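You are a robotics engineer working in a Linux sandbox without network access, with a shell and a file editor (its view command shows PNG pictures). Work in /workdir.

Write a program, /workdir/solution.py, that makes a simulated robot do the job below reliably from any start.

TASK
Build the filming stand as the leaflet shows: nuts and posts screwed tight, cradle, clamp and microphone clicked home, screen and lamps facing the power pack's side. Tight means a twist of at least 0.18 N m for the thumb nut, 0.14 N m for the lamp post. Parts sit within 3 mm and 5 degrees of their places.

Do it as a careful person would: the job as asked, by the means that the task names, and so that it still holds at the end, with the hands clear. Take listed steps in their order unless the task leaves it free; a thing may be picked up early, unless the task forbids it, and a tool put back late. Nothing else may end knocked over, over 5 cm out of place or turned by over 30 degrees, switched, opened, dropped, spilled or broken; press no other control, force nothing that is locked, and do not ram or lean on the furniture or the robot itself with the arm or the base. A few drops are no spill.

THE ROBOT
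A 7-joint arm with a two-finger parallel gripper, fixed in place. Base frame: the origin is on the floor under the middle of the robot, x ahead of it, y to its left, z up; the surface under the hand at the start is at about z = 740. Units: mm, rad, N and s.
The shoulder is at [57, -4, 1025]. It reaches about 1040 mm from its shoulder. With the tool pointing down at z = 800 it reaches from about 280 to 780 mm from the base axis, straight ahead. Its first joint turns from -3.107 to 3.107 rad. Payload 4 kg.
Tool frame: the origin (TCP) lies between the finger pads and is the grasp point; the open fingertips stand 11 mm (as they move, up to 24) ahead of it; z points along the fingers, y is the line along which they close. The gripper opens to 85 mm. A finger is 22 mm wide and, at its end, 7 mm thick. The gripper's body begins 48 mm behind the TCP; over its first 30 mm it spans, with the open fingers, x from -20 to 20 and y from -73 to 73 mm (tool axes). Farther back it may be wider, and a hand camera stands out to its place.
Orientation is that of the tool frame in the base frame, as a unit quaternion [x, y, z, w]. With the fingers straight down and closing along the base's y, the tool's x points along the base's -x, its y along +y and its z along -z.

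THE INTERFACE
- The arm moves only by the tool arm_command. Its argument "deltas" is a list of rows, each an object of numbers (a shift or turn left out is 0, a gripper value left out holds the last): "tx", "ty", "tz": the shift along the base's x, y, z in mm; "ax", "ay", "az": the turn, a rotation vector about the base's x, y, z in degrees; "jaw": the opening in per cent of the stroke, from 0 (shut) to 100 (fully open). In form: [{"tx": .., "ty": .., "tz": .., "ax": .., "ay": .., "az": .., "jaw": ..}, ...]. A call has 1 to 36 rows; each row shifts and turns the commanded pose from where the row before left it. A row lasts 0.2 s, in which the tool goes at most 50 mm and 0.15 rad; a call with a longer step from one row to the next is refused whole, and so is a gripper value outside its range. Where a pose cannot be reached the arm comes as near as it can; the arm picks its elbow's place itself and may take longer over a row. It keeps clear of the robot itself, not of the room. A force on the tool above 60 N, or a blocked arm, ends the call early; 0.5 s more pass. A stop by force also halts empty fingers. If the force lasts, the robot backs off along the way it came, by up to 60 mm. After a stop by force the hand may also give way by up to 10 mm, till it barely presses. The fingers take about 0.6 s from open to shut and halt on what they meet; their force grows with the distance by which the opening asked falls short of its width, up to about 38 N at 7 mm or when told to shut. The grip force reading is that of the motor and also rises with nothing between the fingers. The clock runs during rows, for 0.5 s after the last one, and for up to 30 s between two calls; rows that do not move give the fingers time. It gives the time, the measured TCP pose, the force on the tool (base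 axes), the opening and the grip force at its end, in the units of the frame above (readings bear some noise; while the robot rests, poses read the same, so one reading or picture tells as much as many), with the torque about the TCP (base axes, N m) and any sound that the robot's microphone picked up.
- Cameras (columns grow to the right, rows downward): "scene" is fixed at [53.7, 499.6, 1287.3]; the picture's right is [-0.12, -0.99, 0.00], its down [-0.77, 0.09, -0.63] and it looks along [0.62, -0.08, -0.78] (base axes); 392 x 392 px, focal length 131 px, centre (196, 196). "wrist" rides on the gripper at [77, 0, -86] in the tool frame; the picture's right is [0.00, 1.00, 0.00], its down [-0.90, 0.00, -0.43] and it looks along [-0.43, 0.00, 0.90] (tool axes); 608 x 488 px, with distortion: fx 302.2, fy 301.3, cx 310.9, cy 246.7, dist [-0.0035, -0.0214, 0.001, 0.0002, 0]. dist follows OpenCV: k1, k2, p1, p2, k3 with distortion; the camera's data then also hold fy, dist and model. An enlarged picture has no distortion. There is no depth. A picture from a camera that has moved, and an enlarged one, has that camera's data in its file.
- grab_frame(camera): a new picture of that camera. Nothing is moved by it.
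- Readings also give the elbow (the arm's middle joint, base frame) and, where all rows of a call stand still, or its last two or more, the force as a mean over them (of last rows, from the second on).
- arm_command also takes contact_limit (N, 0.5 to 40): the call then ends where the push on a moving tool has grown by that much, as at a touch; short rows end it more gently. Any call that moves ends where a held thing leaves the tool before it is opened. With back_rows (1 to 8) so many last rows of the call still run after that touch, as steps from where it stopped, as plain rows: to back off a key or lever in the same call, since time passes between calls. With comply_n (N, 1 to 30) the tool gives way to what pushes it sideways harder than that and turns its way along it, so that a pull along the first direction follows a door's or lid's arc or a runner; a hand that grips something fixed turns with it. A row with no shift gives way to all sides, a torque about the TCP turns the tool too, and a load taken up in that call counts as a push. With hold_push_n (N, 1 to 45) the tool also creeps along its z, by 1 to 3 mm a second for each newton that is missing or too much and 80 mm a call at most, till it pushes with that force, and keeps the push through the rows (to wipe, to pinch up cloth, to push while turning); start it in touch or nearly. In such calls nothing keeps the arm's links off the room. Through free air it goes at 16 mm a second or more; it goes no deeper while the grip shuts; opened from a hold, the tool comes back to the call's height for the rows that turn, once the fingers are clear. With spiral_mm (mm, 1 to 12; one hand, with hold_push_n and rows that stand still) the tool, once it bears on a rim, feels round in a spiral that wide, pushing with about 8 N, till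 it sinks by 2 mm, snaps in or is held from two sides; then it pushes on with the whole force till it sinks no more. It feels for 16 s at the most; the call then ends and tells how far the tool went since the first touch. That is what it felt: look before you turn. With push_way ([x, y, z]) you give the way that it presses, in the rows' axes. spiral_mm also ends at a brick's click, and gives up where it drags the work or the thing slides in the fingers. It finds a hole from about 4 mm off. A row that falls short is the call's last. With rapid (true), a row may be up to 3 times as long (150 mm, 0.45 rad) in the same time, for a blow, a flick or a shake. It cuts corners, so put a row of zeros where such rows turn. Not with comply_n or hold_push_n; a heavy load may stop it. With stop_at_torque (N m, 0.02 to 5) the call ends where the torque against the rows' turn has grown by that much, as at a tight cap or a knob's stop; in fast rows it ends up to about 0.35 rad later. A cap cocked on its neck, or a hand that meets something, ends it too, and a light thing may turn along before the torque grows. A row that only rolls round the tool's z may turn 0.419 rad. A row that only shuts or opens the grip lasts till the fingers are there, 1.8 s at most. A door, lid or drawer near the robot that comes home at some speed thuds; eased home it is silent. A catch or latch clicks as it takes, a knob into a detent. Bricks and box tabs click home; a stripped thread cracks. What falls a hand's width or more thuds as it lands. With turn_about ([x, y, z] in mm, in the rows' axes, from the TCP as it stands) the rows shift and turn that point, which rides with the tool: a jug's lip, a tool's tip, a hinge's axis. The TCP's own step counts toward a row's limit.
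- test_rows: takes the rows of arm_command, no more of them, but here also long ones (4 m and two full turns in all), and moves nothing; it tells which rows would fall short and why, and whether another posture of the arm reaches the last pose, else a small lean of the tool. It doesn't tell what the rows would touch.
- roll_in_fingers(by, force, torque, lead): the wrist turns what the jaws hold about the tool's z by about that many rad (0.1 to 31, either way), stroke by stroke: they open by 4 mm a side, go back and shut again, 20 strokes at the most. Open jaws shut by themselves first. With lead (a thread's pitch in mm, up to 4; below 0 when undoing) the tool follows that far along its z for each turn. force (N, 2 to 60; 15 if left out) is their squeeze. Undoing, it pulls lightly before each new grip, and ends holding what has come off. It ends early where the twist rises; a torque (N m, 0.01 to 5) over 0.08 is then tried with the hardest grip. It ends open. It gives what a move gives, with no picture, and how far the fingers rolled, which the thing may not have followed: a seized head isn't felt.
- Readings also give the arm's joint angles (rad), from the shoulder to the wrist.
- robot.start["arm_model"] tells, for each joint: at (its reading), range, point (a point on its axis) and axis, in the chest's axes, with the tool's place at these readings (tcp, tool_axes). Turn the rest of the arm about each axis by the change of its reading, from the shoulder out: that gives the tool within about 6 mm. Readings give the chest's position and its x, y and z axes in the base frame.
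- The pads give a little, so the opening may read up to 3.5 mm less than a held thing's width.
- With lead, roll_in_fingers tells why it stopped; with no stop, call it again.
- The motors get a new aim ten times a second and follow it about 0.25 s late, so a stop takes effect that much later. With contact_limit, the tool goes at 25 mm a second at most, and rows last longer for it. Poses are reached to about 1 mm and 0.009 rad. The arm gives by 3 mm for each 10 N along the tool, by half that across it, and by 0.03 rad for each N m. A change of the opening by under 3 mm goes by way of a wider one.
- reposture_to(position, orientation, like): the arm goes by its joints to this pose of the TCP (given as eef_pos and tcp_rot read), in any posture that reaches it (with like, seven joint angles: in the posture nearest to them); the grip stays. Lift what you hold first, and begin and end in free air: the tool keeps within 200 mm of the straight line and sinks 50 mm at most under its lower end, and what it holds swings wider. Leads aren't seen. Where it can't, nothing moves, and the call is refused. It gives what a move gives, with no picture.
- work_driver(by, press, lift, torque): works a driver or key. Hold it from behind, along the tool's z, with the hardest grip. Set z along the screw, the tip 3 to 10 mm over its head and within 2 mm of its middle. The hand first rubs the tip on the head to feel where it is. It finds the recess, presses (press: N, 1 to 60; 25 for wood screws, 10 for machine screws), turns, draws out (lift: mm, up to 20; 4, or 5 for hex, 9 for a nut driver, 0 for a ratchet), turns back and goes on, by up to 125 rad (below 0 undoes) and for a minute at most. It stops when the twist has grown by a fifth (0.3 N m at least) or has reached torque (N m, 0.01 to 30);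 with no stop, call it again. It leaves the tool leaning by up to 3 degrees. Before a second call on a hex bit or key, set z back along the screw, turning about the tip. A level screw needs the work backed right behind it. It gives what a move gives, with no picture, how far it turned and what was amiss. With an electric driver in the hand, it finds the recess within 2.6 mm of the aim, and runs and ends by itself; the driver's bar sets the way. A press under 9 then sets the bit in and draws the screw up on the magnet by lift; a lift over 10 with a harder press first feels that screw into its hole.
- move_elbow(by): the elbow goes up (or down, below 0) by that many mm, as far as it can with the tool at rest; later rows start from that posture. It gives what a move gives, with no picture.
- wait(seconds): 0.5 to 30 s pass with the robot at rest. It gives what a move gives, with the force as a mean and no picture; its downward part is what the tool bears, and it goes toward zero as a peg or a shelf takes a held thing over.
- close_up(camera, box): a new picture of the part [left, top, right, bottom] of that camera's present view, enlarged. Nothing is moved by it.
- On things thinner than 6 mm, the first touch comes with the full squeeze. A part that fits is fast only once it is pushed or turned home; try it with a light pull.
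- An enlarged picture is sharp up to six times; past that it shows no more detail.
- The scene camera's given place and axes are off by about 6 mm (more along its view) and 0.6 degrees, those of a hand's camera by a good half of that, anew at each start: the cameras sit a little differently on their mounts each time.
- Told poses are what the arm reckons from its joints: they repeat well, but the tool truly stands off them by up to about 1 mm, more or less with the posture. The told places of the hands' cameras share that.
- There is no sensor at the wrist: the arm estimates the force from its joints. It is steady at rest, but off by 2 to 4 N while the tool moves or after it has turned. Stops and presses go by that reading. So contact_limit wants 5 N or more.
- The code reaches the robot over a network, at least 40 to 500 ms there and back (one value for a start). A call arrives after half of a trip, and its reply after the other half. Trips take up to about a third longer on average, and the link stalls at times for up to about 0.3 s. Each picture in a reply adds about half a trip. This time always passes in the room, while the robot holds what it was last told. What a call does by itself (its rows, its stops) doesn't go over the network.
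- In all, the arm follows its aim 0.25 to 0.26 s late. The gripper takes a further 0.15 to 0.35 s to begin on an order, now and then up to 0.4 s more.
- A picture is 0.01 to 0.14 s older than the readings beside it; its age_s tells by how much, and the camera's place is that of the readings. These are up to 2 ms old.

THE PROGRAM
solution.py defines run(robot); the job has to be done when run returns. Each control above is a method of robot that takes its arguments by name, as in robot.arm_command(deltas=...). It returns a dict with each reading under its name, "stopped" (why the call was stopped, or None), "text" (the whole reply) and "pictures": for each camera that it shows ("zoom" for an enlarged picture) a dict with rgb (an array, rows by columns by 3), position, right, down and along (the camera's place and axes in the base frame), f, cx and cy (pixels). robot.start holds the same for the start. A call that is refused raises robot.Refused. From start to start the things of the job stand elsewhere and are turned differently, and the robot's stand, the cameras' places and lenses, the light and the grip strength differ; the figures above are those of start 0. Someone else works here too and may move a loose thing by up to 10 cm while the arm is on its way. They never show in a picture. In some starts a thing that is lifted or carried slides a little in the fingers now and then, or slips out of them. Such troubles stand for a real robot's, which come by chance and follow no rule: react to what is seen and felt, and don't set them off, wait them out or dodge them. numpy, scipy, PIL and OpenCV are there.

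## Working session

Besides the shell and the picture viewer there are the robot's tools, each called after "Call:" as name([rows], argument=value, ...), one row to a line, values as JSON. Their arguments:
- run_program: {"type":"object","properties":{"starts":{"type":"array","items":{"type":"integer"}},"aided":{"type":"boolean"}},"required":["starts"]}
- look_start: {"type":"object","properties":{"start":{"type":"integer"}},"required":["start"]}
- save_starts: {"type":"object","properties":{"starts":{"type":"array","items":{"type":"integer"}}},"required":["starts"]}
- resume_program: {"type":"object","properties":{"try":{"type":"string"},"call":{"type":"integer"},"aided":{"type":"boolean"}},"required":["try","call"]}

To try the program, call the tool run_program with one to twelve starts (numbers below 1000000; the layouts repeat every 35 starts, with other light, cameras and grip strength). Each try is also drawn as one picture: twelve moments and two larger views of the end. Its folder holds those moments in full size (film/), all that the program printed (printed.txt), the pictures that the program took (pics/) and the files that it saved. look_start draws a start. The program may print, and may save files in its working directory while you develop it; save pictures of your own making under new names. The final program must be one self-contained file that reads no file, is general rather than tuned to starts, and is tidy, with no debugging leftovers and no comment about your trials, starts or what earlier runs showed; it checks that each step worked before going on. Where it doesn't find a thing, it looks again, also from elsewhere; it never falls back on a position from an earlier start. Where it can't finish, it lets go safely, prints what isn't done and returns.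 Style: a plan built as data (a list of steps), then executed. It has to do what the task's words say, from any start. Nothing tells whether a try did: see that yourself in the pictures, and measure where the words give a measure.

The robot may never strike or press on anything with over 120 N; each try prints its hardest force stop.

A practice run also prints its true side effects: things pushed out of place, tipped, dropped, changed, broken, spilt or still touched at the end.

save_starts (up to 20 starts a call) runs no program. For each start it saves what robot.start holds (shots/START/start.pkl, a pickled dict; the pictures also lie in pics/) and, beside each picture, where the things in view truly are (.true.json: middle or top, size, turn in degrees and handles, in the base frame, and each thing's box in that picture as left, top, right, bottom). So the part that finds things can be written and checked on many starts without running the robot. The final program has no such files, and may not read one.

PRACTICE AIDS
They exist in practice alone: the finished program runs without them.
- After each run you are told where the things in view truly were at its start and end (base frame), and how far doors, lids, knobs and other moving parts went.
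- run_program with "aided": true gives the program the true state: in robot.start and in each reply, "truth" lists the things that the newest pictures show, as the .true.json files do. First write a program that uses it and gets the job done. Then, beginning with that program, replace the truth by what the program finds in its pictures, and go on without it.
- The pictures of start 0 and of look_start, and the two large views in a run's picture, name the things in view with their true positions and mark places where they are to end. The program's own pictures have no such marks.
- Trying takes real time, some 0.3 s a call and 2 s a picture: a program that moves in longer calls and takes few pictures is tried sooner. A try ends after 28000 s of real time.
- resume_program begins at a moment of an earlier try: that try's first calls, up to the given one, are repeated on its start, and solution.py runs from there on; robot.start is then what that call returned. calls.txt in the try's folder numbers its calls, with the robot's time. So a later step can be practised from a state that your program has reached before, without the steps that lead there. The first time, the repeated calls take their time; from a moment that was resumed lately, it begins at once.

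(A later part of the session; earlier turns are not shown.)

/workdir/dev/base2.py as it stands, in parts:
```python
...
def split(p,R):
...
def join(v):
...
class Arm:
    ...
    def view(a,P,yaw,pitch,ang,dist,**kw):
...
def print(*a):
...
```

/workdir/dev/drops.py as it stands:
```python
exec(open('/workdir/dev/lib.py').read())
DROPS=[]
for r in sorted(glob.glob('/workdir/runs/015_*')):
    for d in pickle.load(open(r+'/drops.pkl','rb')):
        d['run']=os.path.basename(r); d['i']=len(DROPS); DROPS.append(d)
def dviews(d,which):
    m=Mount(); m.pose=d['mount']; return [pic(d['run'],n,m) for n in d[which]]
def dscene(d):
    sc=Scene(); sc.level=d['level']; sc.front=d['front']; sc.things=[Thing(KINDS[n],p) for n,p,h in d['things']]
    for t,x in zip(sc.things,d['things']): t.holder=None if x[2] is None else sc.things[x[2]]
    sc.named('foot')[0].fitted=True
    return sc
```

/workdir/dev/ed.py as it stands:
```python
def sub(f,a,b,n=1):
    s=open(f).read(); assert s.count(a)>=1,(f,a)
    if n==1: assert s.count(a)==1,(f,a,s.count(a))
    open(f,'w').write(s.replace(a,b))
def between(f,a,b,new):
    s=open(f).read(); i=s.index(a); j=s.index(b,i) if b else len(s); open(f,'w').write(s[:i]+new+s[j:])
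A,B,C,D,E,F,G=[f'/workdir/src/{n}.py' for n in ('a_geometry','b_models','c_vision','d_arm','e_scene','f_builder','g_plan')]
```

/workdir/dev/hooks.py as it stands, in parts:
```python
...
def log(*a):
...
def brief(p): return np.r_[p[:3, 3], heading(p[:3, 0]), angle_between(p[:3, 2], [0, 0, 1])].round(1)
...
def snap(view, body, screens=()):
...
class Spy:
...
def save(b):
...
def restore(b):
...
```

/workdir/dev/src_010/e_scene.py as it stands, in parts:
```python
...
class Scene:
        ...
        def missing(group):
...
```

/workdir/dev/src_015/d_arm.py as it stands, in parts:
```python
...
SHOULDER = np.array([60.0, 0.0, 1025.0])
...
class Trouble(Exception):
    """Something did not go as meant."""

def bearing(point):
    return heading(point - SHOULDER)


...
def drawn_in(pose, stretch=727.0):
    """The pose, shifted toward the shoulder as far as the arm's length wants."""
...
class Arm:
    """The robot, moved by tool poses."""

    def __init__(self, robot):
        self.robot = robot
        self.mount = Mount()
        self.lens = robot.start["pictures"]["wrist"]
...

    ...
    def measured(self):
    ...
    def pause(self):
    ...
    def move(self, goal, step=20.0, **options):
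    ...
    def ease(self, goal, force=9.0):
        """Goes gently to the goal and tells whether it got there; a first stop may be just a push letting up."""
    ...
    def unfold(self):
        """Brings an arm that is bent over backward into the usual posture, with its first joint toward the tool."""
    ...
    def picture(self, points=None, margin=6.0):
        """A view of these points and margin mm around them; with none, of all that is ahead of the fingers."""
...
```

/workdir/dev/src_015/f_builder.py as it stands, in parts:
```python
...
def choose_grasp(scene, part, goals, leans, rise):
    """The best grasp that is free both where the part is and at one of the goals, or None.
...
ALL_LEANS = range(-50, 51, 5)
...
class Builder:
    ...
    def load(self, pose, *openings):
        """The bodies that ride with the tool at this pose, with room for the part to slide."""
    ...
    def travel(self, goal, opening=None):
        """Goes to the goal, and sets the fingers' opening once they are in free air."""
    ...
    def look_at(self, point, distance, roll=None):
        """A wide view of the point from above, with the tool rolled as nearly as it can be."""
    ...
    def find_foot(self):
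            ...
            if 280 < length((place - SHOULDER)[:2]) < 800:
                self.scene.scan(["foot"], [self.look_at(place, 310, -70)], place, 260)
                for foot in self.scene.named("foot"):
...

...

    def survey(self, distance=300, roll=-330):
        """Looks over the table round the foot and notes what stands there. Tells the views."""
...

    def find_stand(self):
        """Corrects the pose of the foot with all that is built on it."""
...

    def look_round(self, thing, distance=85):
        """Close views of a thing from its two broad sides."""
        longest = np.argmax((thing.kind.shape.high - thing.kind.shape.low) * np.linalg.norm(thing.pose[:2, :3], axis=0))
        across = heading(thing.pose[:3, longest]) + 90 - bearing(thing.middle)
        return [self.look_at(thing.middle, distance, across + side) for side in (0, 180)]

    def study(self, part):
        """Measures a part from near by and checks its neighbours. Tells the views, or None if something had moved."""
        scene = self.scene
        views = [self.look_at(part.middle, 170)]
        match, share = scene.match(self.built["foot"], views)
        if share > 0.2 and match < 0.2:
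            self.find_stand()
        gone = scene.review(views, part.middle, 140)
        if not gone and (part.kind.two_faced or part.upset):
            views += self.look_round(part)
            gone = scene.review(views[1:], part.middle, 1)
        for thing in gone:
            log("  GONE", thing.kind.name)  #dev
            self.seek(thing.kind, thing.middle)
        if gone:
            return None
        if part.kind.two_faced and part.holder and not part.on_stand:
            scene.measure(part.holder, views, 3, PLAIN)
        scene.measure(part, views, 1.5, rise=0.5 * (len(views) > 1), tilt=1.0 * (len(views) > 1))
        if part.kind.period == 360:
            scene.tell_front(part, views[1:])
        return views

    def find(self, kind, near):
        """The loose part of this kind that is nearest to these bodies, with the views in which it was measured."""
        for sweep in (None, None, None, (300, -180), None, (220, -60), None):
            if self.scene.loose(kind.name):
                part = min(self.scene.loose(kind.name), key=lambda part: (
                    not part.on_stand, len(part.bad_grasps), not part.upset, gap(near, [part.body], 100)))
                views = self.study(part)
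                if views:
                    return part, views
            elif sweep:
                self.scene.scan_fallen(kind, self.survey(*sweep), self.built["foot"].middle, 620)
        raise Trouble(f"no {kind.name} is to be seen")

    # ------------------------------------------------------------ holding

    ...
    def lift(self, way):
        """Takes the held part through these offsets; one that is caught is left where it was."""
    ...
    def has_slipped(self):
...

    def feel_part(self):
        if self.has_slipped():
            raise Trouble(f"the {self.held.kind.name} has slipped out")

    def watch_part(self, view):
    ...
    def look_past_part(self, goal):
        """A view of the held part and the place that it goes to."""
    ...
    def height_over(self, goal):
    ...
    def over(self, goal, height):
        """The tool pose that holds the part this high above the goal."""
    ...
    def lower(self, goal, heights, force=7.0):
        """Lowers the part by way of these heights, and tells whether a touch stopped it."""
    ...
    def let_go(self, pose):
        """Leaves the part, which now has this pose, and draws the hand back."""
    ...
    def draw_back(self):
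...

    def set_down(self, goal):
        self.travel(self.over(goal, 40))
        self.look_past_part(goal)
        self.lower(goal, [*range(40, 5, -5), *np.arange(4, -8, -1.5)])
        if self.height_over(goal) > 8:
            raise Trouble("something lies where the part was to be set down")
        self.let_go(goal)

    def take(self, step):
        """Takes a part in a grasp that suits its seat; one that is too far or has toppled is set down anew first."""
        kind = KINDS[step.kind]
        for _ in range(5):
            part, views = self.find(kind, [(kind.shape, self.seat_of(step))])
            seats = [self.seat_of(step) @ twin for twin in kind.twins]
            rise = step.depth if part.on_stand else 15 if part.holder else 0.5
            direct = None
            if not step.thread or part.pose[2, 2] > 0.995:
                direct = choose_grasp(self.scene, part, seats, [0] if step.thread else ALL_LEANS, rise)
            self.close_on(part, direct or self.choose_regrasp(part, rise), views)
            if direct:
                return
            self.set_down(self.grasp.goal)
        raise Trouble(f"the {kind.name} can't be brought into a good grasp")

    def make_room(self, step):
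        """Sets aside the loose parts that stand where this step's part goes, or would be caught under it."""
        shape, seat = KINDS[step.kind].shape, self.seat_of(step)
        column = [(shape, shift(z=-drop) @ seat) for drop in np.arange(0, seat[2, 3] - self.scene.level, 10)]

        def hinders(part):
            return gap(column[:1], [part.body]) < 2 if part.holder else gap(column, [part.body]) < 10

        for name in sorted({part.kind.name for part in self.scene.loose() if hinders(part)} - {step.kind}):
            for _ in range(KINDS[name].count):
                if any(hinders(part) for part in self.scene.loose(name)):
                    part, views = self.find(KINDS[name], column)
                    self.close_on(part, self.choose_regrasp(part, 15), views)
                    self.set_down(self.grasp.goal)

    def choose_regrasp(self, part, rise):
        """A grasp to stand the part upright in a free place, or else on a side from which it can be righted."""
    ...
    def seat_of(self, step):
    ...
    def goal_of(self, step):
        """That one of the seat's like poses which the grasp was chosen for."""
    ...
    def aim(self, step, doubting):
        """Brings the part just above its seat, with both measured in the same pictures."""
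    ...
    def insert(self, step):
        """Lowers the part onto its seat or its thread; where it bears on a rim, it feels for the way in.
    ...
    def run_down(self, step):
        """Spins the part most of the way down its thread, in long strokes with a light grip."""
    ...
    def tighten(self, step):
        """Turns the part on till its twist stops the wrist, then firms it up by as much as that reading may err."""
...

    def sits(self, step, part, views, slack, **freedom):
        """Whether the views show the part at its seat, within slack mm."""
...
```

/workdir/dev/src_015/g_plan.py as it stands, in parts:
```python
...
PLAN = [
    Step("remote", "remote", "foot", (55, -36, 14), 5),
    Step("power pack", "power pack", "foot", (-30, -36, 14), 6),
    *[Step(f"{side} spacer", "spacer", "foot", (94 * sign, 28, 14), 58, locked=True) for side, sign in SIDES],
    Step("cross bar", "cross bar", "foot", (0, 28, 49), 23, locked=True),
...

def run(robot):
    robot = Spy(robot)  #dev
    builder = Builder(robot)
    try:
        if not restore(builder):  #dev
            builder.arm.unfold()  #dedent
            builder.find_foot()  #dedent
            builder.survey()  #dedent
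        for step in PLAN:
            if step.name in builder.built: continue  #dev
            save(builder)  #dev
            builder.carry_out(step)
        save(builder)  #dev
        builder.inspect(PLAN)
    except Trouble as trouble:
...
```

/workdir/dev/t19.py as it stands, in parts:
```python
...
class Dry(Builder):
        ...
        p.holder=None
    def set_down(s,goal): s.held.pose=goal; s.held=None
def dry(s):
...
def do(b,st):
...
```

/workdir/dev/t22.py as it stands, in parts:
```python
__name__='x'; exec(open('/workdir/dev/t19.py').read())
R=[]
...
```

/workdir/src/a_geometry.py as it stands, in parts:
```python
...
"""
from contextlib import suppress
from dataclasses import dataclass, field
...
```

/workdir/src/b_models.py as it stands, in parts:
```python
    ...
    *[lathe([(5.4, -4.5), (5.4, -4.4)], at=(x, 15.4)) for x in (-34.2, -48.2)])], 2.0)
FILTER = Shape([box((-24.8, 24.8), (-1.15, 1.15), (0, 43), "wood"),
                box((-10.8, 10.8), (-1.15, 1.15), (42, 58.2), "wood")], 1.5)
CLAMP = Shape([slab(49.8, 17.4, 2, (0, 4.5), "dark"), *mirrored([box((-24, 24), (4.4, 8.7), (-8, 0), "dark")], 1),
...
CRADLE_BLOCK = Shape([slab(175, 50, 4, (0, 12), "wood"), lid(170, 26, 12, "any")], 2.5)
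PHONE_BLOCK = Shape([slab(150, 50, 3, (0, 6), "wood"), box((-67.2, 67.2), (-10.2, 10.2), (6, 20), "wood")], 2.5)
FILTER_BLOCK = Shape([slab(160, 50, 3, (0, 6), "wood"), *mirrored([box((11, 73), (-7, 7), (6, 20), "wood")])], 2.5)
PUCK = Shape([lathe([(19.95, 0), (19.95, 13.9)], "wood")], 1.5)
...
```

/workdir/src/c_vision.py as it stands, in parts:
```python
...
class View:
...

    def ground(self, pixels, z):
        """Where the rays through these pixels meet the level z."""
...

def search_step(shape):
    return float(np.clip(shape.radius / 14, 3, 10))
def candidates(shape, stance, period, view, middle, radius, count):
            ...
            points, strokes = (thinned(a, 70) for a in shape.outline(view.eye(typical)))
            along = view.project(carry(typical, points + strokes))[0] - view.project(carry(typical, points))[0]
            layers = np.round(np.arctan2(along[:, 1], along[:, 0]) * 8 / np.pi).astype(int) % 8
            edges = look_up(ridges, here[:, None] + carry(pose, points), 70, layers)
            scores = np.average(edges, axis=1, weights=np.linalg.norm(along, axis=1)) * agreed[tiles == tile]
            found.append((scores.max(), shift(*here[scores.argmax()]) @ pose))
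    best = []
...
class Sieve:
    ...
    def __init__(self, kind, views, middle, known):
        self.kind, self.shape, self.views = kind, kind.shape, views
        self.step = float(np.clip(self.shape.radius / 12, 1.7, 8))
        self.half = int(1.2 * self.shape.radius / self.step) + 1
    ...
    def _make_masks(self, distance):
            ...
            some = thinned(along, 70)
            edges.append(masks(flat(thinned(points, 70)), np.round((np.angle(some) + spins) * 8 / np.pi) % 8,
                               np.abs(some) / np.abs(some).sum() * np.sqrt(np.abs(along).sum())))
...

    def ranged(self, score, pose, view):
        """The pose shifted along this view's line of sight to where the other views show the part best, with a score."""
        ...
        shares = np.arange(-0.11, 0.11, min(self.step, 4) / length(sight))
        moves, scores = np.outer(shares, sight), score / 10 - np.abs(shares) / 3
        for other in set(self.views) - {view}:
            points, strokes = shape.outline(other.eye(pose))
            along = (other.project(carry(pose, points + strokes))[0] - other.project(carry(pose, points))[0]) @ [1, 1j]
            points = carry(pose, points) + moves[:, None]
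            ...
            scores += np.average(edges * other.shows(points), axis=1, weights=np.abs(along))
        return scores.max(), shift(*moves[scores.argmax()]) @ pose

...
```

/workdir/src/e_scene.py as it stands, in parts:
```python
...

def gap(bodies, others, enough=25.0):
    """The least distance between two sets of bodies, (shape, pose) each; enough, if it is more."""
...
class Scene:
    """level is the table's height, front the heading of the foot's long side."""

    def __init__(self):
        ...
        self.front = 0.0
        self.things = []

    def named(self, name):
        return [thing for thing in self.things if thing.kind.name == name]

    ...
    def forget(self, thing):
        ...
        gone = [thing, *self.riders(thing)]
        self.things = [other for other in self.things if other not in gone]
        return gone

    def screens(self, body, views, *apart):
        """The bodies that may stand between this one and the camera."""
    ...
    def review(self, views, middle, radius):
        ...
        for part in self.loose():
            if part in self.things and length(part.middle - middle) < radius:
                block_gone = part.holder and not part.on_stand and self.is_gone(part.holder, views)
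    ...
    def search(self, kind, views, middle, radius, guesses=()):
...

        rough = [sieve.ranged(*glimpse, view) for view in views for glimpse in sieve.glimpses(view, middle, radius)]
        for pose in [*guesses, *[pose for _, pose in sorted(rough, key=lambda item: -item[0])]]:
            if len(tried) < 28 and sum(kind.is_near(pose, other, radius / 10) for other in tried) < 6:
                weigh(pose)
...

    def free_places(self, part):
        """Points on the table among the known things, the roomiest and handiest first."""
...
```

View /workdir/pics/m.png

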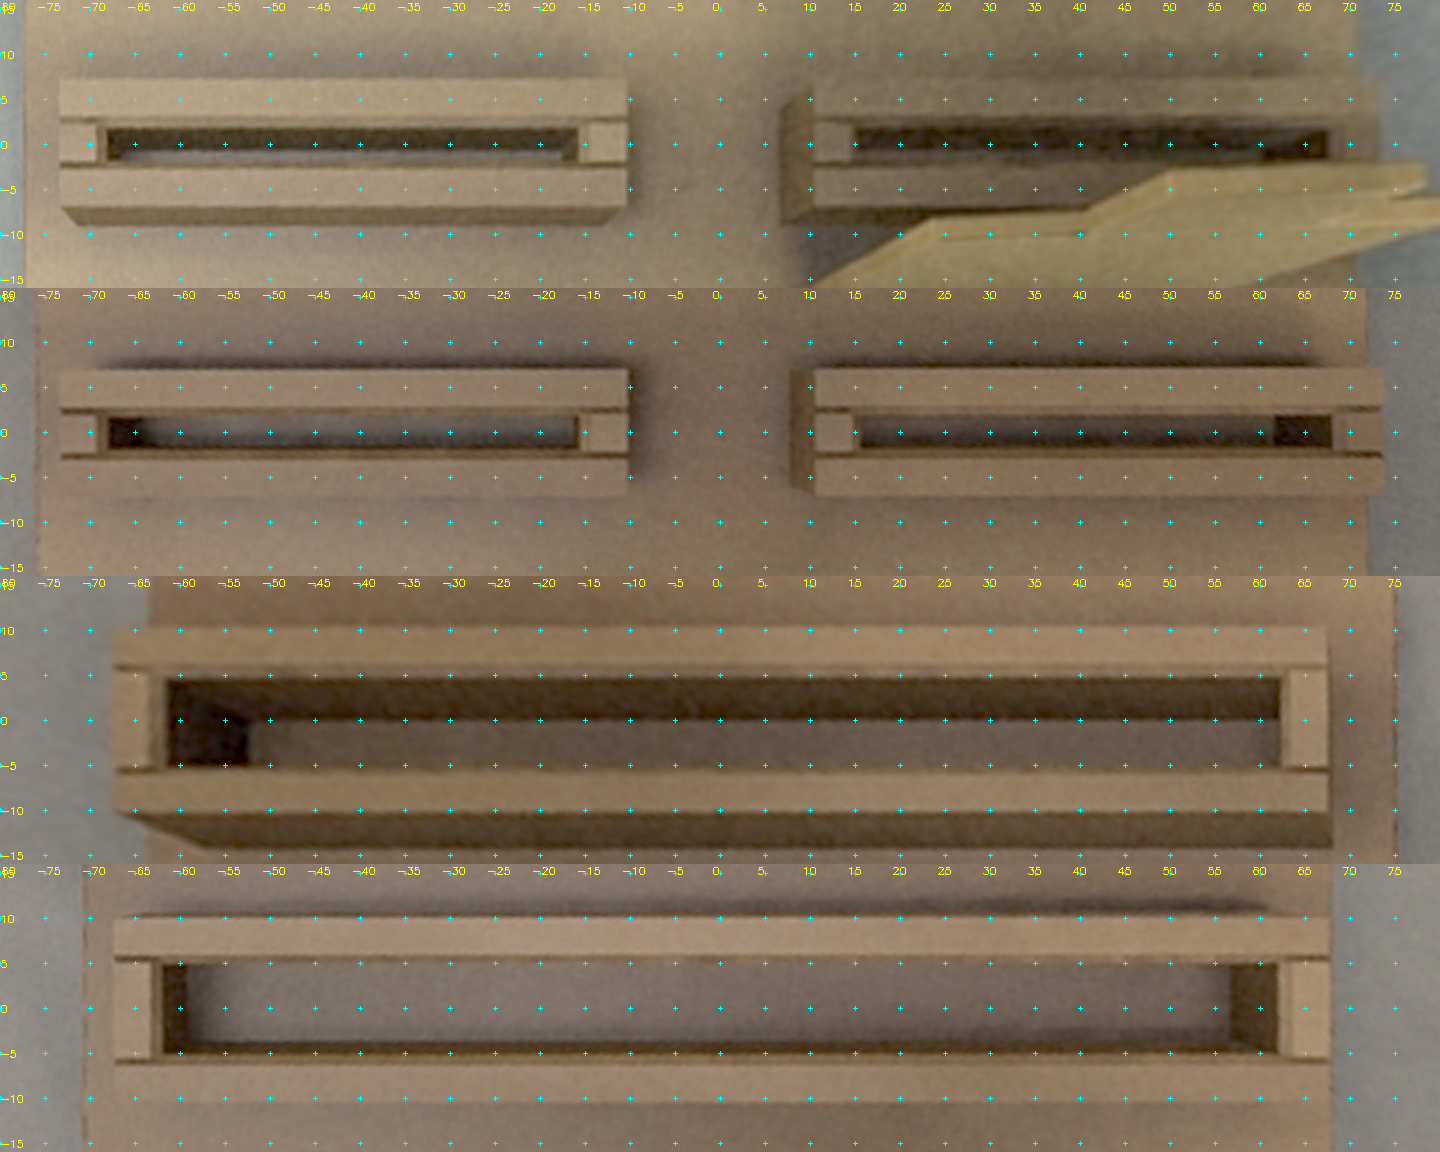

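```bash
cd /workdir && cat > /tmp/e.py <<'EOF'
exec(open('/workdir/dev/ed.py').read())
sub(B,'''box((-67.2, 67.2), (-10.2, 10.2), (6, 20), "wood")], 2.5)''','''box((-67.2, 67.2), (-10.2, 10.2), (6, 20), "wood"),
                     box((-62, 62), (-5.3, 5.3), (19.9, 20.1))], 2.5)''')
sub(B,'''*mirrored([box((11, 73), (-7, 7), (6, 20), "wood")])], 2.5)''','''
                      *mirrored([box((10.6, 73.4), (-7, 7), (6, 20), "wood"), box((15.6, 68.4), (-2.1, 2.1), (19.9, 20.1))])], 2.5)''')
sub(B,'''"wood"), \n''','''"wood"),\n''')
sub(C,"self.step = float(np.clip(self.shape.radius / 12, 1.7, 8))","self.step = float(np.clip(self.shape.radius / 12, 1.7, max(4, self.shape.radius / 20)))")
sub(C,"def ranged(self, score, pose, view):","def ranged(self, score, pose, view, level):")
sub(C,'''        moves, scores = np.outer(shares, sight), score / 10 - np.abs(shares) / 3
''','''        moves = np.outer(shares, sight)
        sunk = level - 5 - carry(pose, shape.corners)[:, 2].min() - moves[:, 2]
        scores = score / 10 - np.abs(shares) / 3 - np.maximum(sunk, 0) / 10
''')
between(C,"        for other in set(self.views) - {view}:","        return scores.max()",'''
        def look_up(layers, points):
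            points = carry(pose, points) + moves[:, None]
            columns, rows = np.clip(other.project(points)[0].round().astype(int), 0, other.size - 1).transpose(2, 0, 1)
            return self.layers[other][layers, rows, columns] * other.shows(points)

        for other in self.views:
            if other is not view:
                (points, strokes), (spots, names) = shape.outline(other.eye(pose)), shape.surface(other.eye(pose))
                along = (other.project(carry(pose, points + strokes))[0] - other.project(carry(pose, points))[0]) @ [1, 1j]
                edges = np.average(look_up(direction_of(along), points), axis=1, weights=np.abs(along))
                scores += edges * look_up(8 + np.searchsorted(self.names, names), spots).sum(axis=1) / max(len(spots), 1)
''')
sub(C,"np.round((np.angle(some) + spins) * 8 / np.pi) % 8,","direction_of(some * np.exp(1j * spins)),")
sub(C,'''            along = view.project(carry(typical, points + strokes))[0] - view.project(carry(typical, points))[0]
            layers = np.round(np.arctan2(along[:, 1], along[:, 0]) * 8 / np.pi).astype(int) % 8
            edges = look_up(ridges, here[:, None] + carry(pose, points), 70, layers)
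            scores = np.average(edges, axis=1, weights=np.linalg.norm(along, axis=1)) * agreed[tiles == tile]
''','''            along = view.project_strokes(typical, points, strokes)
            edges = look_up(ridges, here[:, None] + carry(pose, points), 70, direction_of(along))
            scores = np.average(edges, axis=1, weights=np.abs(along)) * agreed[tiles == tile]
''')
sub(C,"along = (other.project(carry(pose, points + strokes))[0] - other.project(carry(pose, points))[0]) @ [1, 1j]","along = other.project_strokes(pose, points, strokes)")
sub(C,'''    def ground(self, pixels, z):''','''    def project_strokes(self, pose, points, strokes):
        """The strokes of an outline in pixels, as complex numbers."""
        return (self.project(carry(pose, points + strokes))[0] - self.project(carry(pose, points))[0]) @ [1, 1j]

    def ground(self, pixels, z):''')
sub(C,'''def search_step(shape):''','''def direction_of(strokes):
    """Which of a view's eight directions the projected strokes have."""
    return np.round(np.angle(strokes) * 8 / np.pi).astype(int) % 8


def search_step(shape):''')
sub(E,"sieve.ranged(*glimpse, view) for view in views for glimpse in sieve.glimpses(view, middle, radius)]","sieve.ranged(*glimpse, view, self.level)\n                 for view in views for glimpse in sieve.glimpses(view, middle, radius)]")
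sub(E,"if len(tried) < 28 and sum(kind.is_near(pose, other, radius / 10) for other in tried) < 6:","if len(tried) < 22 + radius / 10 and sum(kind.is_near(pose, other, radius / 10) for other in tried) < 9:")
sub(E,'''    """level is the table's height, front the heading of the foot's long side."""''','''    """level is the table's height, front the heading of the foot's long side; former holds the last poses of lost things."""''')
sub(E,'''        self.things = []

    def named''','''        self.things = []
        self.former = {kind: [] for kind in KINDS.values()}

    def named''')
sub(E,'''        self.things = [other for other in self.things if other not in gone]
''','''        self.things = [other for other in self.things if other not in gone]
        for each in gone:
            self.former[each.kind] = [each.pose]
''')
sub(E,'''    def free_places(self, part):''','''    def pin_down(self, part, views):
        """Finds an upset part's pose anew in close views; tells whether it is there, and drops it if not."""
        pile = [part, *self.riders(part)]
        for thing in self.things:
            if not (thing.holder or thing.upset) and gap([thing.body], [part.body], 40) < 40:
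                self.measure(thing, views, 2, PLAIN)
        self.things = [thing for thing in self.things if thing not in pile]
        for evidence, found in self.search(part.kind, views, part.middle, 25, [part.pose])[:1]:
            log("   pinned", part.kind.name, evidence, brief(found.pose), found.holder and found.holder.kind.name, snap(views[-1], found.body))  #dev
            if evidence > 0.17:
                self.things += pile
                self.place(part, levelled(found))
                part.holder = found.holder
                for rider in pile[1:]:
                    if self.match(rider, views)[0] < PRESENT:
                        self.forget(rider)
        return part in self.things

    def free_places(self, part):''')
sub(E,'''def gap(bodies, others''','''def levelled(thing):
    """The thing's pose without a tilt that is too slight to be believed."""
    pose, middle = thing.pose, shift(*thing.middle)
    return middle @ turn_onto(pose[:3, 2], UP) @ inverse(middle) @ pose if angle_between(pose[:3, 2], UP) < 2.5 else pose


def gap(bodies, others''')
sub(D,'''def bearing(point):''','''class Impasse(Trouble):
    """A trouble that trying again won't mend."""


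def bearing(point):''')
sub(F,'''    def __init__(self, robot):
        self.arm = Arm(robot)
''','''    def __init__(self, robot, plan):
        self.plan = plan
        self.arm = Arm(robot)
''')
sub(F,'self.scene.scan(["foot"], [','self.scene.scan([alone("foot")], [')
between(F,"    def survey(","    def find_stand",'''    def spots(self):
        """Points from above which all the table round the foot is seen."""
        return [carry(self.built["foot"].pose, [sign * x, y, 0])
                for sign, y in ((1, -110), (-1, 150)) for x in (-360, -120, 120, 360)]

    def survey(self):
        """Notes what stands on the table."""
        views = []
        for spot in self.spots():
            with suppress(Trouble):
                views.append(self.look_at(spot, 300, -330))
        self.scene.scan(FIXTURES + SINGLES, views, self.built["foot"].middle, 620)

    def seek(self, place):
        """Looks round the place for all that is missing."""
        scene, place = self.scene, np.array([*place[:2], self.scene.level + 20])
        views = [self.look_at(place, 270, roll) for roll in (-60, -180, -300)]
        gone = scene.review(views, place, 200)  #dev
        log("  seek", place, [t.kind.name for t in gone], [n for n in KINDS if scene.lacks(n)])  #dev
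        scene.review(views, place, 200)
        scene.scan(FIXTURES, views, place, 200)
        for kind in KINDS.values():
            tried = []
            for height in (0, 60):
                if kind.grips and scene.lacks(kind.name):
                    for evidence, part in scene.search(kind, views, place + height * UP, 230, scene.former[kind]):
                        new = not any(kind.is_near(part.pose, pose, 25) for pose in tried)
                        if new and evidence > 0.1 + 0.03 * len(tried) and scene.lacks(kind.name):
                            log("   glimpsed", kind.name, evidence, brief(part.pose))  #dev
                            tried.append(part.pose)
                            scene.things.append(part)
                            scene.pin_down(part, self.look_round(part))

''')
between(F,"    def look_round(","    # ------------------------------------------------------------ holding",'''    def look_round(self, thing, distance=85):
        """Close views of a thing from its two broad sides; of an upset one from a third side too."""
        shape = thing.kind.shape
        longest = np.argmax((shape.high - shape.low) * np.linalg.norm(thing.pose[:2, :3], axis=0))
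        across = heading(thing.pose[:3, longest]) + 90 - bearing(thing.middle)
        if thing.upset:
            return [self.look_at(thing.middle, max(distance, 1.5 * shape.radius), across + side) for side in (-15, 90, 195)]
        return [self.look_at(thing.middle, distance, across + side) for side in (0, 180)]

    def study(self, part):
        """Measures a part from near by and checks its neighbours. Tells the views, or None if something had moved."""
        scene = self.scene
        views = [self.look_at(part.middle, 170)]
        match, share = scene.match(self.built["foot"], views)
        if share > 0.2 and match < 0.2:
            self.find_stand()
        gone = scene.review(views, part.middle, 140)
        if not gone and part.upset:
            views = self.look_round(part)
            return views if scene.pin_down(part, views) else self.seek(part.middle)
        if not gone and part.kind.two_faced:
            views += self.look_round(part)
            gone = scene.review(views[1:], part.middle, 1)
        if gone:
            log("  GONE", [thing.kind.name for thing in gone])  #dev
            return self.seek(gone[0].middle)
        if part.kind.two_faced and part.holder and not part.on_stand:
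            scene.measure(part.holder, views, 3, PLAIN)
        scene.measure(part, views, 1.5, rise=0.5 * (len(views) > 1), tilt=1.0 * (len(views) > 1))
        if part.kind.period == 360:
            scene.tell_front(part, views[1:])
        return views

    def find(self, kind, near):
        """The loose part of this kind that is nearest to these bodies, with the views in which it was measured."""
        scene = self.scene
        for _ in range(5):
            for place in [pose[:3, 3] for pose in scene.former[kind][:1]] + self.spots():
                if not scene.loose(kind.name):
                    with suppress(Trouble):
                        self.seek(place)
            if not scene.loose(kind.name):
                raise Impasse(f"no {kind.name} is to be seen")
            part = min(scene.loose(kind.name), key=lambda part: (
                not part.on_stand, len(part.bad_grasps), not part.upset, gap(near, [part.body], 100)))
            views = self.study(part)
            if views:
                return part, views
        raise Trouble(f"the {kind.name} does not stay put")

''')
sub(F,'''    def feel_part(self):
        if self.has_slipped():''','''    def feel_part(self):
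        if self.held:
            self.scene.place(self.held, self.arm.pose @ self.in_hand)
        if self.has_slipped():''')
between(F,"    def set_down(","    def make_room",'''    def set_down(self, goal):
        self.travel(self.over(goal, 40))
        self.look_past_part(goal)
        self.lower(goal, [*range(40, 5, -5), *np.arange(4, -8, -1.5)])
        if self.height_over(goal) > 8:
            raise Trouble("something lies where the part was to be set down")
        self.held.upset = True
        self.let_go(goal)

    def put_back(self):
        """Frees the hand: the part goes back to where it was or, failing that, to a free place."""
        part, origin = self.held, self.grasp.origin
        with suppress(Trouble):
            self.set_down(origin)
        for place in self.scene.free_places(part)[:1] if self.held else ():
            self.set_down(shift(*place - [*carry(origin, part.kind.shape.middle)[:2], lowest([(part.kind.shape, origin)])]) @ origin)

    def take(self, step):
        """Takes a part in a grasp that suits its seat, unless it is there already, and tells it.

        One that is too far or has toppled is set down anew first.
        """
        kind = KINDS[step.kind]
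        for _ in range(5):
            part, views = self.find(kind, [(kind.shape, self.seat_of(step))])
            if not step.fast and self.is_seated(step, part, 2):
                return part
            seats = [self.seat_of(step) @ twin for twin in kind.twins]
            rise = step.depth if part.on_stand else 15 if part.holder else 0.5
            direct = None
            if not step.thread or part.pose[2, 2] > 0.995:
                direct = choose_grasp(self.scene, part, seats, [0] if step.thread else ALL_LEANS, rise)
            self.close_on(part, direct or self.choose_regrasp(part, rise), views)
            if direct:
                return part
            self.set_down(self.grasp.goal)
        raise Trouble(f"the {kind.name} can't be brought into a good grasp")

''')
between(F,"    def sits(",None,'''    def is_seated(self, step, part, slack):
        """Whether the part's pose is its seat, within slack mm."""
        miss = part.middle - carry(self.seat_of(step), part.kind.shape.middle)
        turned = wrapped(heading(part.pose[:3, 0]) - heading(self.built["foot"].pose[:3, 0]), part.kind.period or 1)
        if length(miss) < 30: log("  seated", step.name, miss, turned, angle_between(part.pose[:3, 2], UP))  #dev
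        return length(miss) < slack and angle_between(part.pose[:3, 2], UP) < 2 + slack and (abs(turned) < 1 + slack or step.thread > 0)

    def check(self, step, part, views):
        """Whether the part sits at its seat: plainly by these views, or else by close ones from two sides."""
        def sits(least, slack, **freedom):
            seat = part.pose
            good = (self.scene.measure(part, views, 3, least, spin=3, **freedom) >= least and self.is_seated(step, part, slack))
            self.scene.place(part, seat)
            return good

        if views and not part.kind.two_faced and sits(PLAIN, 2.5):
            return True
        views = self.look_round(part, 110)
        self.scene.measure(self.built["foot"], views, 3, 0.5)
        return sits(0.3, 5) if step.fast else sits(PRESENT, 3, rise=3, tilt=2)

    def fit_part(self, step, doubting):
        """Fits the held part and lets go of it. Tells a view of it, if it was felt to be home."""
        part, self.arm.heard = self.held, ""
        self.aim(step, doubting)
        home = self.insert(step)
        part.holder, part.upset = self.built[step.base], True
        try:
            if step.thread:
                self.run_down(step)
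                self.tighten(step)
        finally:
            self.let_go(self.goal_of(step))
        return [self.arm.picture(part.corners, 15)] if home else []

    def attempt(self, step):
        fresh = self.held is None
        if fresh:
            self.make_room(step)
        part = self.held or self.take(step)
        views = self.fit_part(step, fresh) if self.held else []
        part.holder, part.upset = self.built[step.base], False
        if not self.check(step, part, views):
            part.upset = True
            raise Trouble(f"the {step.name} does not sit right")
        part.fitted = True
        self.built[step.name] = part

    def inspect(self):
        """Looks over the stand; a step whose part has left its seat counts as undone, with all that rests on it."""
        views = self.find_stand()
        for step in self.plan:
            part = self.built.get(step.name)
            if part and not (step.locked or step.thread or self.check(step, part, views)):
                log("  UNDONE", step.name)  #dev
                part.upset = True
                for each in (part, *self.scene.riders(part)):
                    each.fitted = False
                self.built = {name: thing for name, thing in self.built.items() if thing.fitted}

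    def recover(self, step, regrasp):
        """Gets the hand into free air and looks for what may have changed."""
        arm, part = self.arm, self.held
        arm.pause()
        slipped = self.has_slipped()
        if slipped:
            self.held = None
            self.scene.forget(part)
            self.scene.former[part.kind] += [self.grasp.origin, self.grasp.goal, shift(z=step.depth / 2) @ self.grasp.goal]
        if self.held:
            self.lift([(step.depth + 10) * UP])
        else:
            self.draw_back()
        self.inspect()
        if slipped:
            self.seek(part.middle)
        elif self.held and (regrasp or not self.grasp.direct or step is not self.undone[0]):
            self.put_back()

    @property
    def undone(self):
        return [step for step in self.plan if step.name not in self.built]

    def build(self):
        """Works off the plan's first undone step, again and again, till a last look over the stand finds none."""
        tries, trouble = Counter(), None
        while self.undone:
            step = self.undone[0]
            tries[step.name] += 1
            if tries[step.name] > 9 or isinstance(trouble, Impasse):
                raise trouble or Trouble(f"the {step.name} does not stay in its place")
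            try:
                if trouble:
                    self.recover(step, tries[step.name] % 3 == 1)
                if not trouble: save(self)  #dev
                trouble = None
                log("STEP", self.undone[0].name)  #dev
                self.attempt(self.undone[0])
                if not self.undone:
                    save(self)  #dev
                    self.inspect()
            except Trouble as new:
                log("TROUBLE", new)  #dev
                trouble = new

    def withdraw(self):
        """Puts back what the hand still holds, and raises the hand clear of the work."""
        if self.held and not self.has_slipped():
            with suppress(Trouble):
                self.lift([30 * UP])
                self.put_back()
        if self.held:
            self.arm.ease(shift(z=self.scene.level - lowest(self.load(self.arm.pose))) @ self.arm.pose, 7)
            self.let_go(self.arm.pose @ self.in_hand)
        self.arm.move(drawn_in(shift(z=max(0.0, self.scene.level + 330 - self.arm.pose[2, 3])) @ self.arm.pose, 700))
''')
sub(A,"from contextlib import suppress","from collections import Counter\nfrom contextlib import suppress")
between(G,"def run(robot):",None,'''def run(robot):
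    robot = Spy(robot)  #dev
    builder = Builder(robot, PLAN)
    try:
        if not restore(builder):  #dev
            builder.arm.unfold()  #dedent
            builder.find_foot()  #dedent
            builder.survey()  #dedent
        builder.build()
    except Trouble as trouble:
        print(f"Not done: {', '.join(step.name for step in builder.undone)} ({trouble})")
    with suppress(Trouble):
        builder.withdraw()
''')
sub(E,'''            if part in self.things and length(part.middle - middle) < radius:''','''            if part in self.things and not part.upset and length(part.middle - middle) < radius:''')
EOF
python3 /tmp/e.py; export OMP_NUM_THREADS=1 OPENBLAS_NUM_THREADS=1; time python3 dev/t25.py wide 1 16 20 37 79 96 85 53 74 2 ; python3 dev/t25.py close 1 16 35; cat dev/t19.py
```

```text
#1 filter ok 0.36 0.76 (2.0, 0) | 0.11 0.36 (10.0, -26) 13
#16 filter ok 0.41 0.78 (1.9, -1) | 0.28 0.76 (16.9, 1) 13
#20 lamp ok 0.40 0.74 (1.3, 1) | 0.28 0.58 (2.8, 9) 35
#37 lamp NEAR 0.45 0.59 (1.8, 41) | 0.41 0.38 (1.3, 1) 39
#79 thumb  ok 0.33 0.51 (1.5, 0) | 0.17 0.29 (4.6, -9) 12
#96 thumb  BAD 0.22 0.62 (319.7, 14) | 0.21 0.63 (298.0, -28) 12
#85 phone ok 0.16 0.70 (2.2, 1) | 0.15 0.66 (5.9, -3) 29
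#53 microp ok 0.26 0.59 (1.7, -2) | 0.05 0.38 (1.0, 23) 12
#74 lamp p ok 0.30 0.66 (2.8, 1) | 0.26 0.60 (10.1, -16) 12
#2 phone ok 0.30 0.72 (1.5, 0) | 0.21 0.60 (1.6, 69) 24
#1 filter NEAR 0.04 0.55 (10.3, 11) | 0.03 0.36 (6.7, 79) 6
#16 filter ok 0.17 0.64 (0.9, 0) | 0.01 0.38 (7.1, 106) 6
#35 phone ok 0.31 0.78 (1.6, -2) | 0.25 0.66 (1.7, 34) 11
exec(open('/workdir/dev/lib.py').read()); exec(open('src/g_plan.py').read())
KN={v[0]:k for k,v in NAMES.items()}; BY={KN[k.shape]:k for k in KINDS.values() if k.shape in KN}
def scene_of(s):
    b=Builder.__new__(Builder); b.scene=sc=Scene(); b.built={}; seen=[]
    for t in truth(s):
        if t['name'] in BY and not any(o.kind is BY[t['name']] and length(o.pose[:3,3]-tpose(t)[:3,3])<5 for o in sc.things): sc.things.append(Thing(BY[t['name']],tpose(t)))
    bar=sc.named('cross bar')[0]
    if not sc.named('foot'):
        yaw=-45 if abs(wrapped(heading(bar.pose[:3,0])+45,180))<22 else -90
        sc.things.append(Thing(KINDS['foot'],shift(*bar.pose[:2,3],740)@turn(z=yaw)@shift(y=-145)))
    for t in list(sc.things):
        h={'cross bar':'bar rest','phone':'phone block','cradle':'cradle block','microphone':'microphone block'}.get(t.kind.name)
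        if h: t.holder=Thing(KINDS[h],shift(z=740-t.pose[2,3])@t.pose); sc.things.append(t.holder)
    F=sc.named('filter')
    if len(F)==2:
        h=Thing(KINDS['filter block'],shift(*(F[0].pose+F[1].pose)[:2,3]/2,740)@turn(z=heading(F[0].pose[:3,0]))); sc.things.append(h); F[0].holder=F[1].holder=h
    b.built['foot']=sc.named('foot')[0]; b.built['foot'].fitted=True
    return b
class Dry(Builder):
    def find(s,kind,near):
        L=s.scene.loose(kind.name)
        if not L: raise KeyError
        return min(L,key=lambda p:gap(near,[p.body],100)),[]
    def close_on(s,p,g,v):
        s.held,s.grasp=p,g; k=p.kind; note=''
        a=angle_between((p.pose@g.hold)[:3,2],-UP); c=abs(90-angle_between((p.pose@g.hold)[:3,1],UP)); e=angle_between((g.goal@g.hold)[:3,2],-UP)
        if not g.direct: note+=f'regrasp(up{g.goal[2,2]:.0f}) '
        if a>1 or e>1 or g.grip is not k.grips[0]: note+=f'lean{a:.0f}'+(f'/{e:.0f}' if abs(a-e)>2 else '')+(f' cant{c:.0f}' if c>1 else '')+(f' g{k.grips.index(g.grip)}' if g.grip is not k.grips[0] else '')
        if len(g.way_out)>1: note+=f' aside{g.way_out[-1]}'
        if note: s.out.append(f'{k.name}:{note}')
        p.holder=None
    def set_down(s,goal): s.held.pose=goal; s.held=None
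def dry(s):
    b=scene_of(s); b.__class__=Dry; b.out=[]; b.held=None; return b
def do(b,st):
    t0=time.time()
    try: b.make_room(st); b.take(st); p=b.held
    except KeyError: p=Thing(KINDS[st.kind],np.eye(4)); b.scene.things.append(p)
    except Trouble as e: b.out.append(f'FAIL {e}'); p=b.scene.loose(st.kind)[0]
    if time.time()-t0>5: b.out.append(f'({time.time()-t0:.0f}s)')
    p.pose=b.seat_of(st); p.fitted=True; p.holder=b.built[st.base]; b.built[st.name]=p
if __name__=='__main__':
  for s in map(int,sys.argv[1:]):
    b=dry(s); t00=time.time()
    for st in PLAN: do(b,st)
    print(s,f'{time.time()-t00:.0f}s',' | '.join(b.out),flush=True)
real	1m53.163s
user	3m19.754s
sys	0m0.602s
```

```bash
cd /workdir && cat > /tmp/e.py <<'EOF'
exec(open('/workdir/dev/ed.py').read())
sub(E,"if evidence > 0.17:","if evidence > 0.12 and self.match(found, views)[0] > 0.48:")
sub(F,'''    def inspect(self):
        """Looks over the stand; a step whose part has left its seat counts as undone, with all that rests on it."""
        views = self.find_stand()
        for step in self.plan:
            part = self.built.get(step.name)
            if part and not (step.locked or step.thread or self.check(step, part, views)):
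''','''    def inspect(self, views):
        """Goes over the stand; a step whose part has left its seat counts as undone, with all that rests on it."""
        for step in self.plan:
            part = self.built.get(step.name)
            if not part or step.locked or step.thread or self.scene.match(part, views)[1] < 0.15:
                continue
            if not self.check(step, part, views):
''')
sub(F,'''        self.inspect()
        if slipped:
            self.seek(part.middle)
        elif self.held and''','''        views = self.find_stand()
        if slipped:
            self.seek(part.middle)
        self.inspect(views)
        if self.held and''')
sub(F,"                    self.inspect()\n","                    self.inspect(self.find_stand())\n")
sub('/workdir/dev/t19.py',"b.make_room(st); b.take(st); p=b.held","b.make_room(st); p=b.take(st)")
EOF
python3 /tmp/e.py; cp /tmp/found.pkl dev/found.pkl; cat > dev/t26.py <<'EOF'
"""grasp planning for the drops"""
exec(open('/workdir/dev/t19.py').read().split("if __name__")[0]); exec(open('/workdir/dev/drops.py').read().split('\n',1)[1])
R=pickle.load(open('/workdir/dev/found.pkl','rb'))
def setup(i):
    d=DROPS[i]; first=[x for x in DROPS if x['run']==d['run']][0]
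    o=R.get(('close',i)) 
    if not o or i in (1,21,49,65,66): o=R['wide',i]
    pose=o[0][-1]
    b=Dry.__new__(Dry); b.scene=sc=dscene(first); b.built={'foot':sc.named('foot')[0]}; b.out=[]; b.held=None
    for st in PLAN:
        if st.kind==d['kind']: break
        p=(sc.loose(st.kind) or [None])[0]
        if p is None: p=Thing(KINDS[st.kind],np.eye(4)); sc.things.append(p)
        p.pose=b.seat_of(st); p.fitted=True; p.holder=b.built[st.base]; b.built[st.name]=p
    for p in sc.loose(st.kind): sc.forget(p)
    p=Thing(KINDS[st.kind],pose,upset=True); p.pose=levelled(p)
    dep,n=min(((gap([p.body],[t.body],0),t) for t in sc.things),key=lambda x:x[0])
    if dep<-2 and pose[2,2]>.97 and not n.kind.grips: p.holder=n; dep=0
    sc.things.append(p); return b,st,p,dep
def one(i):
    if i==7: return ''
    b,st,p,dep=setup(i); t=brief(p.pose)[4]; z=lowest([p.body])-b.scene.level; r=length((p.middle-SHOULDER)[:2])
    if dep<-3: return ''
    do(b,st); return f"#{i} t{t:.0f} z{z:.0f} r{r:.0f} "+' | '.join(b.out) if b.out else ''
if __name__=='__main__':
    from multiprocessing import Pool
    with Pool(2) as P:
        for l in P.imap(one,list(map(int,sys.argv[1:])) or range(100)):
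            if l: print(l,flush=True)
EOF
export OMP_NUM_THREADS=1 OPENBLAS_NUM_THREADS=1; time python3 dev/t26.py
```

```text
#0 t96 z1 r622 FAIL the filter can't be grasped where it is
#1 t96 z2 r622 FAIL the filter can't be grasped where it is
#2 t53 z1 r649 FAIL the phone can't be grasped where it is
#3 t91 z0 r558 FAIL the microphone can't be grasped where it is | (200s)
#4 t90 z1 r448 lamp:lean35/55
#11 t0 z0 r551 FAIL the thumb nut can't be grasped where it is | (128s)
#12 t0 z0 r551 FAIL the thumb nut can't be grasped where it is | (135s)
#14 t11 z2 r597 cross bar:lean10/5 cant10
#15 t90 z0 r664 filter:lean40/50 g1
#19 t90 z1 r506 microphone:lean38/60 cant25 aside[-10.61 -10.61  18.5 ] | (35s)
#21 t90 z2 r484 lamp:lean43/51 cant23 | (5s)
#22 t89 z-0 r599 FAIL the clamp can't be grasped where it is | (21s)
#25 t119 z5 r509 FAIL the windscreen can't be grasped where it is | (167s)
Still running in the background as job /tmp/bash_jobs.1000/17be800c9a3d (pid 5288).
```

```bash
cat /tmp/bash_jobs.1000/17be800c9a3d/stdout | tail -n +14
```

```text
#26 t180 z14 r481 FAIL the spacer can't be grasped where it is | (573s)
#27 t0 z-1 r742 spacer:lean5
#28 t179 z-1 r426 FAIL the remote can't be grasped where it is | (296s)
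#33 t90 z1 r705 filter:lean35/55 g1
#34 t90 z0 r681 FAIL the filter can't be grasped where it is
#35 t73 z-1 r684 FAIL the phone can't be grasped where it is
#36 t90 z14 r533 FAIL the microphone can't be grasped where it is | (155s)
#37 t70 z1 r447 lamp:lean10/60
#39 t0 z0 r565 clamp:lean5
#43 t179 z-0 r449 FAIL the spacer can't be grasped where it is | (304s)
```

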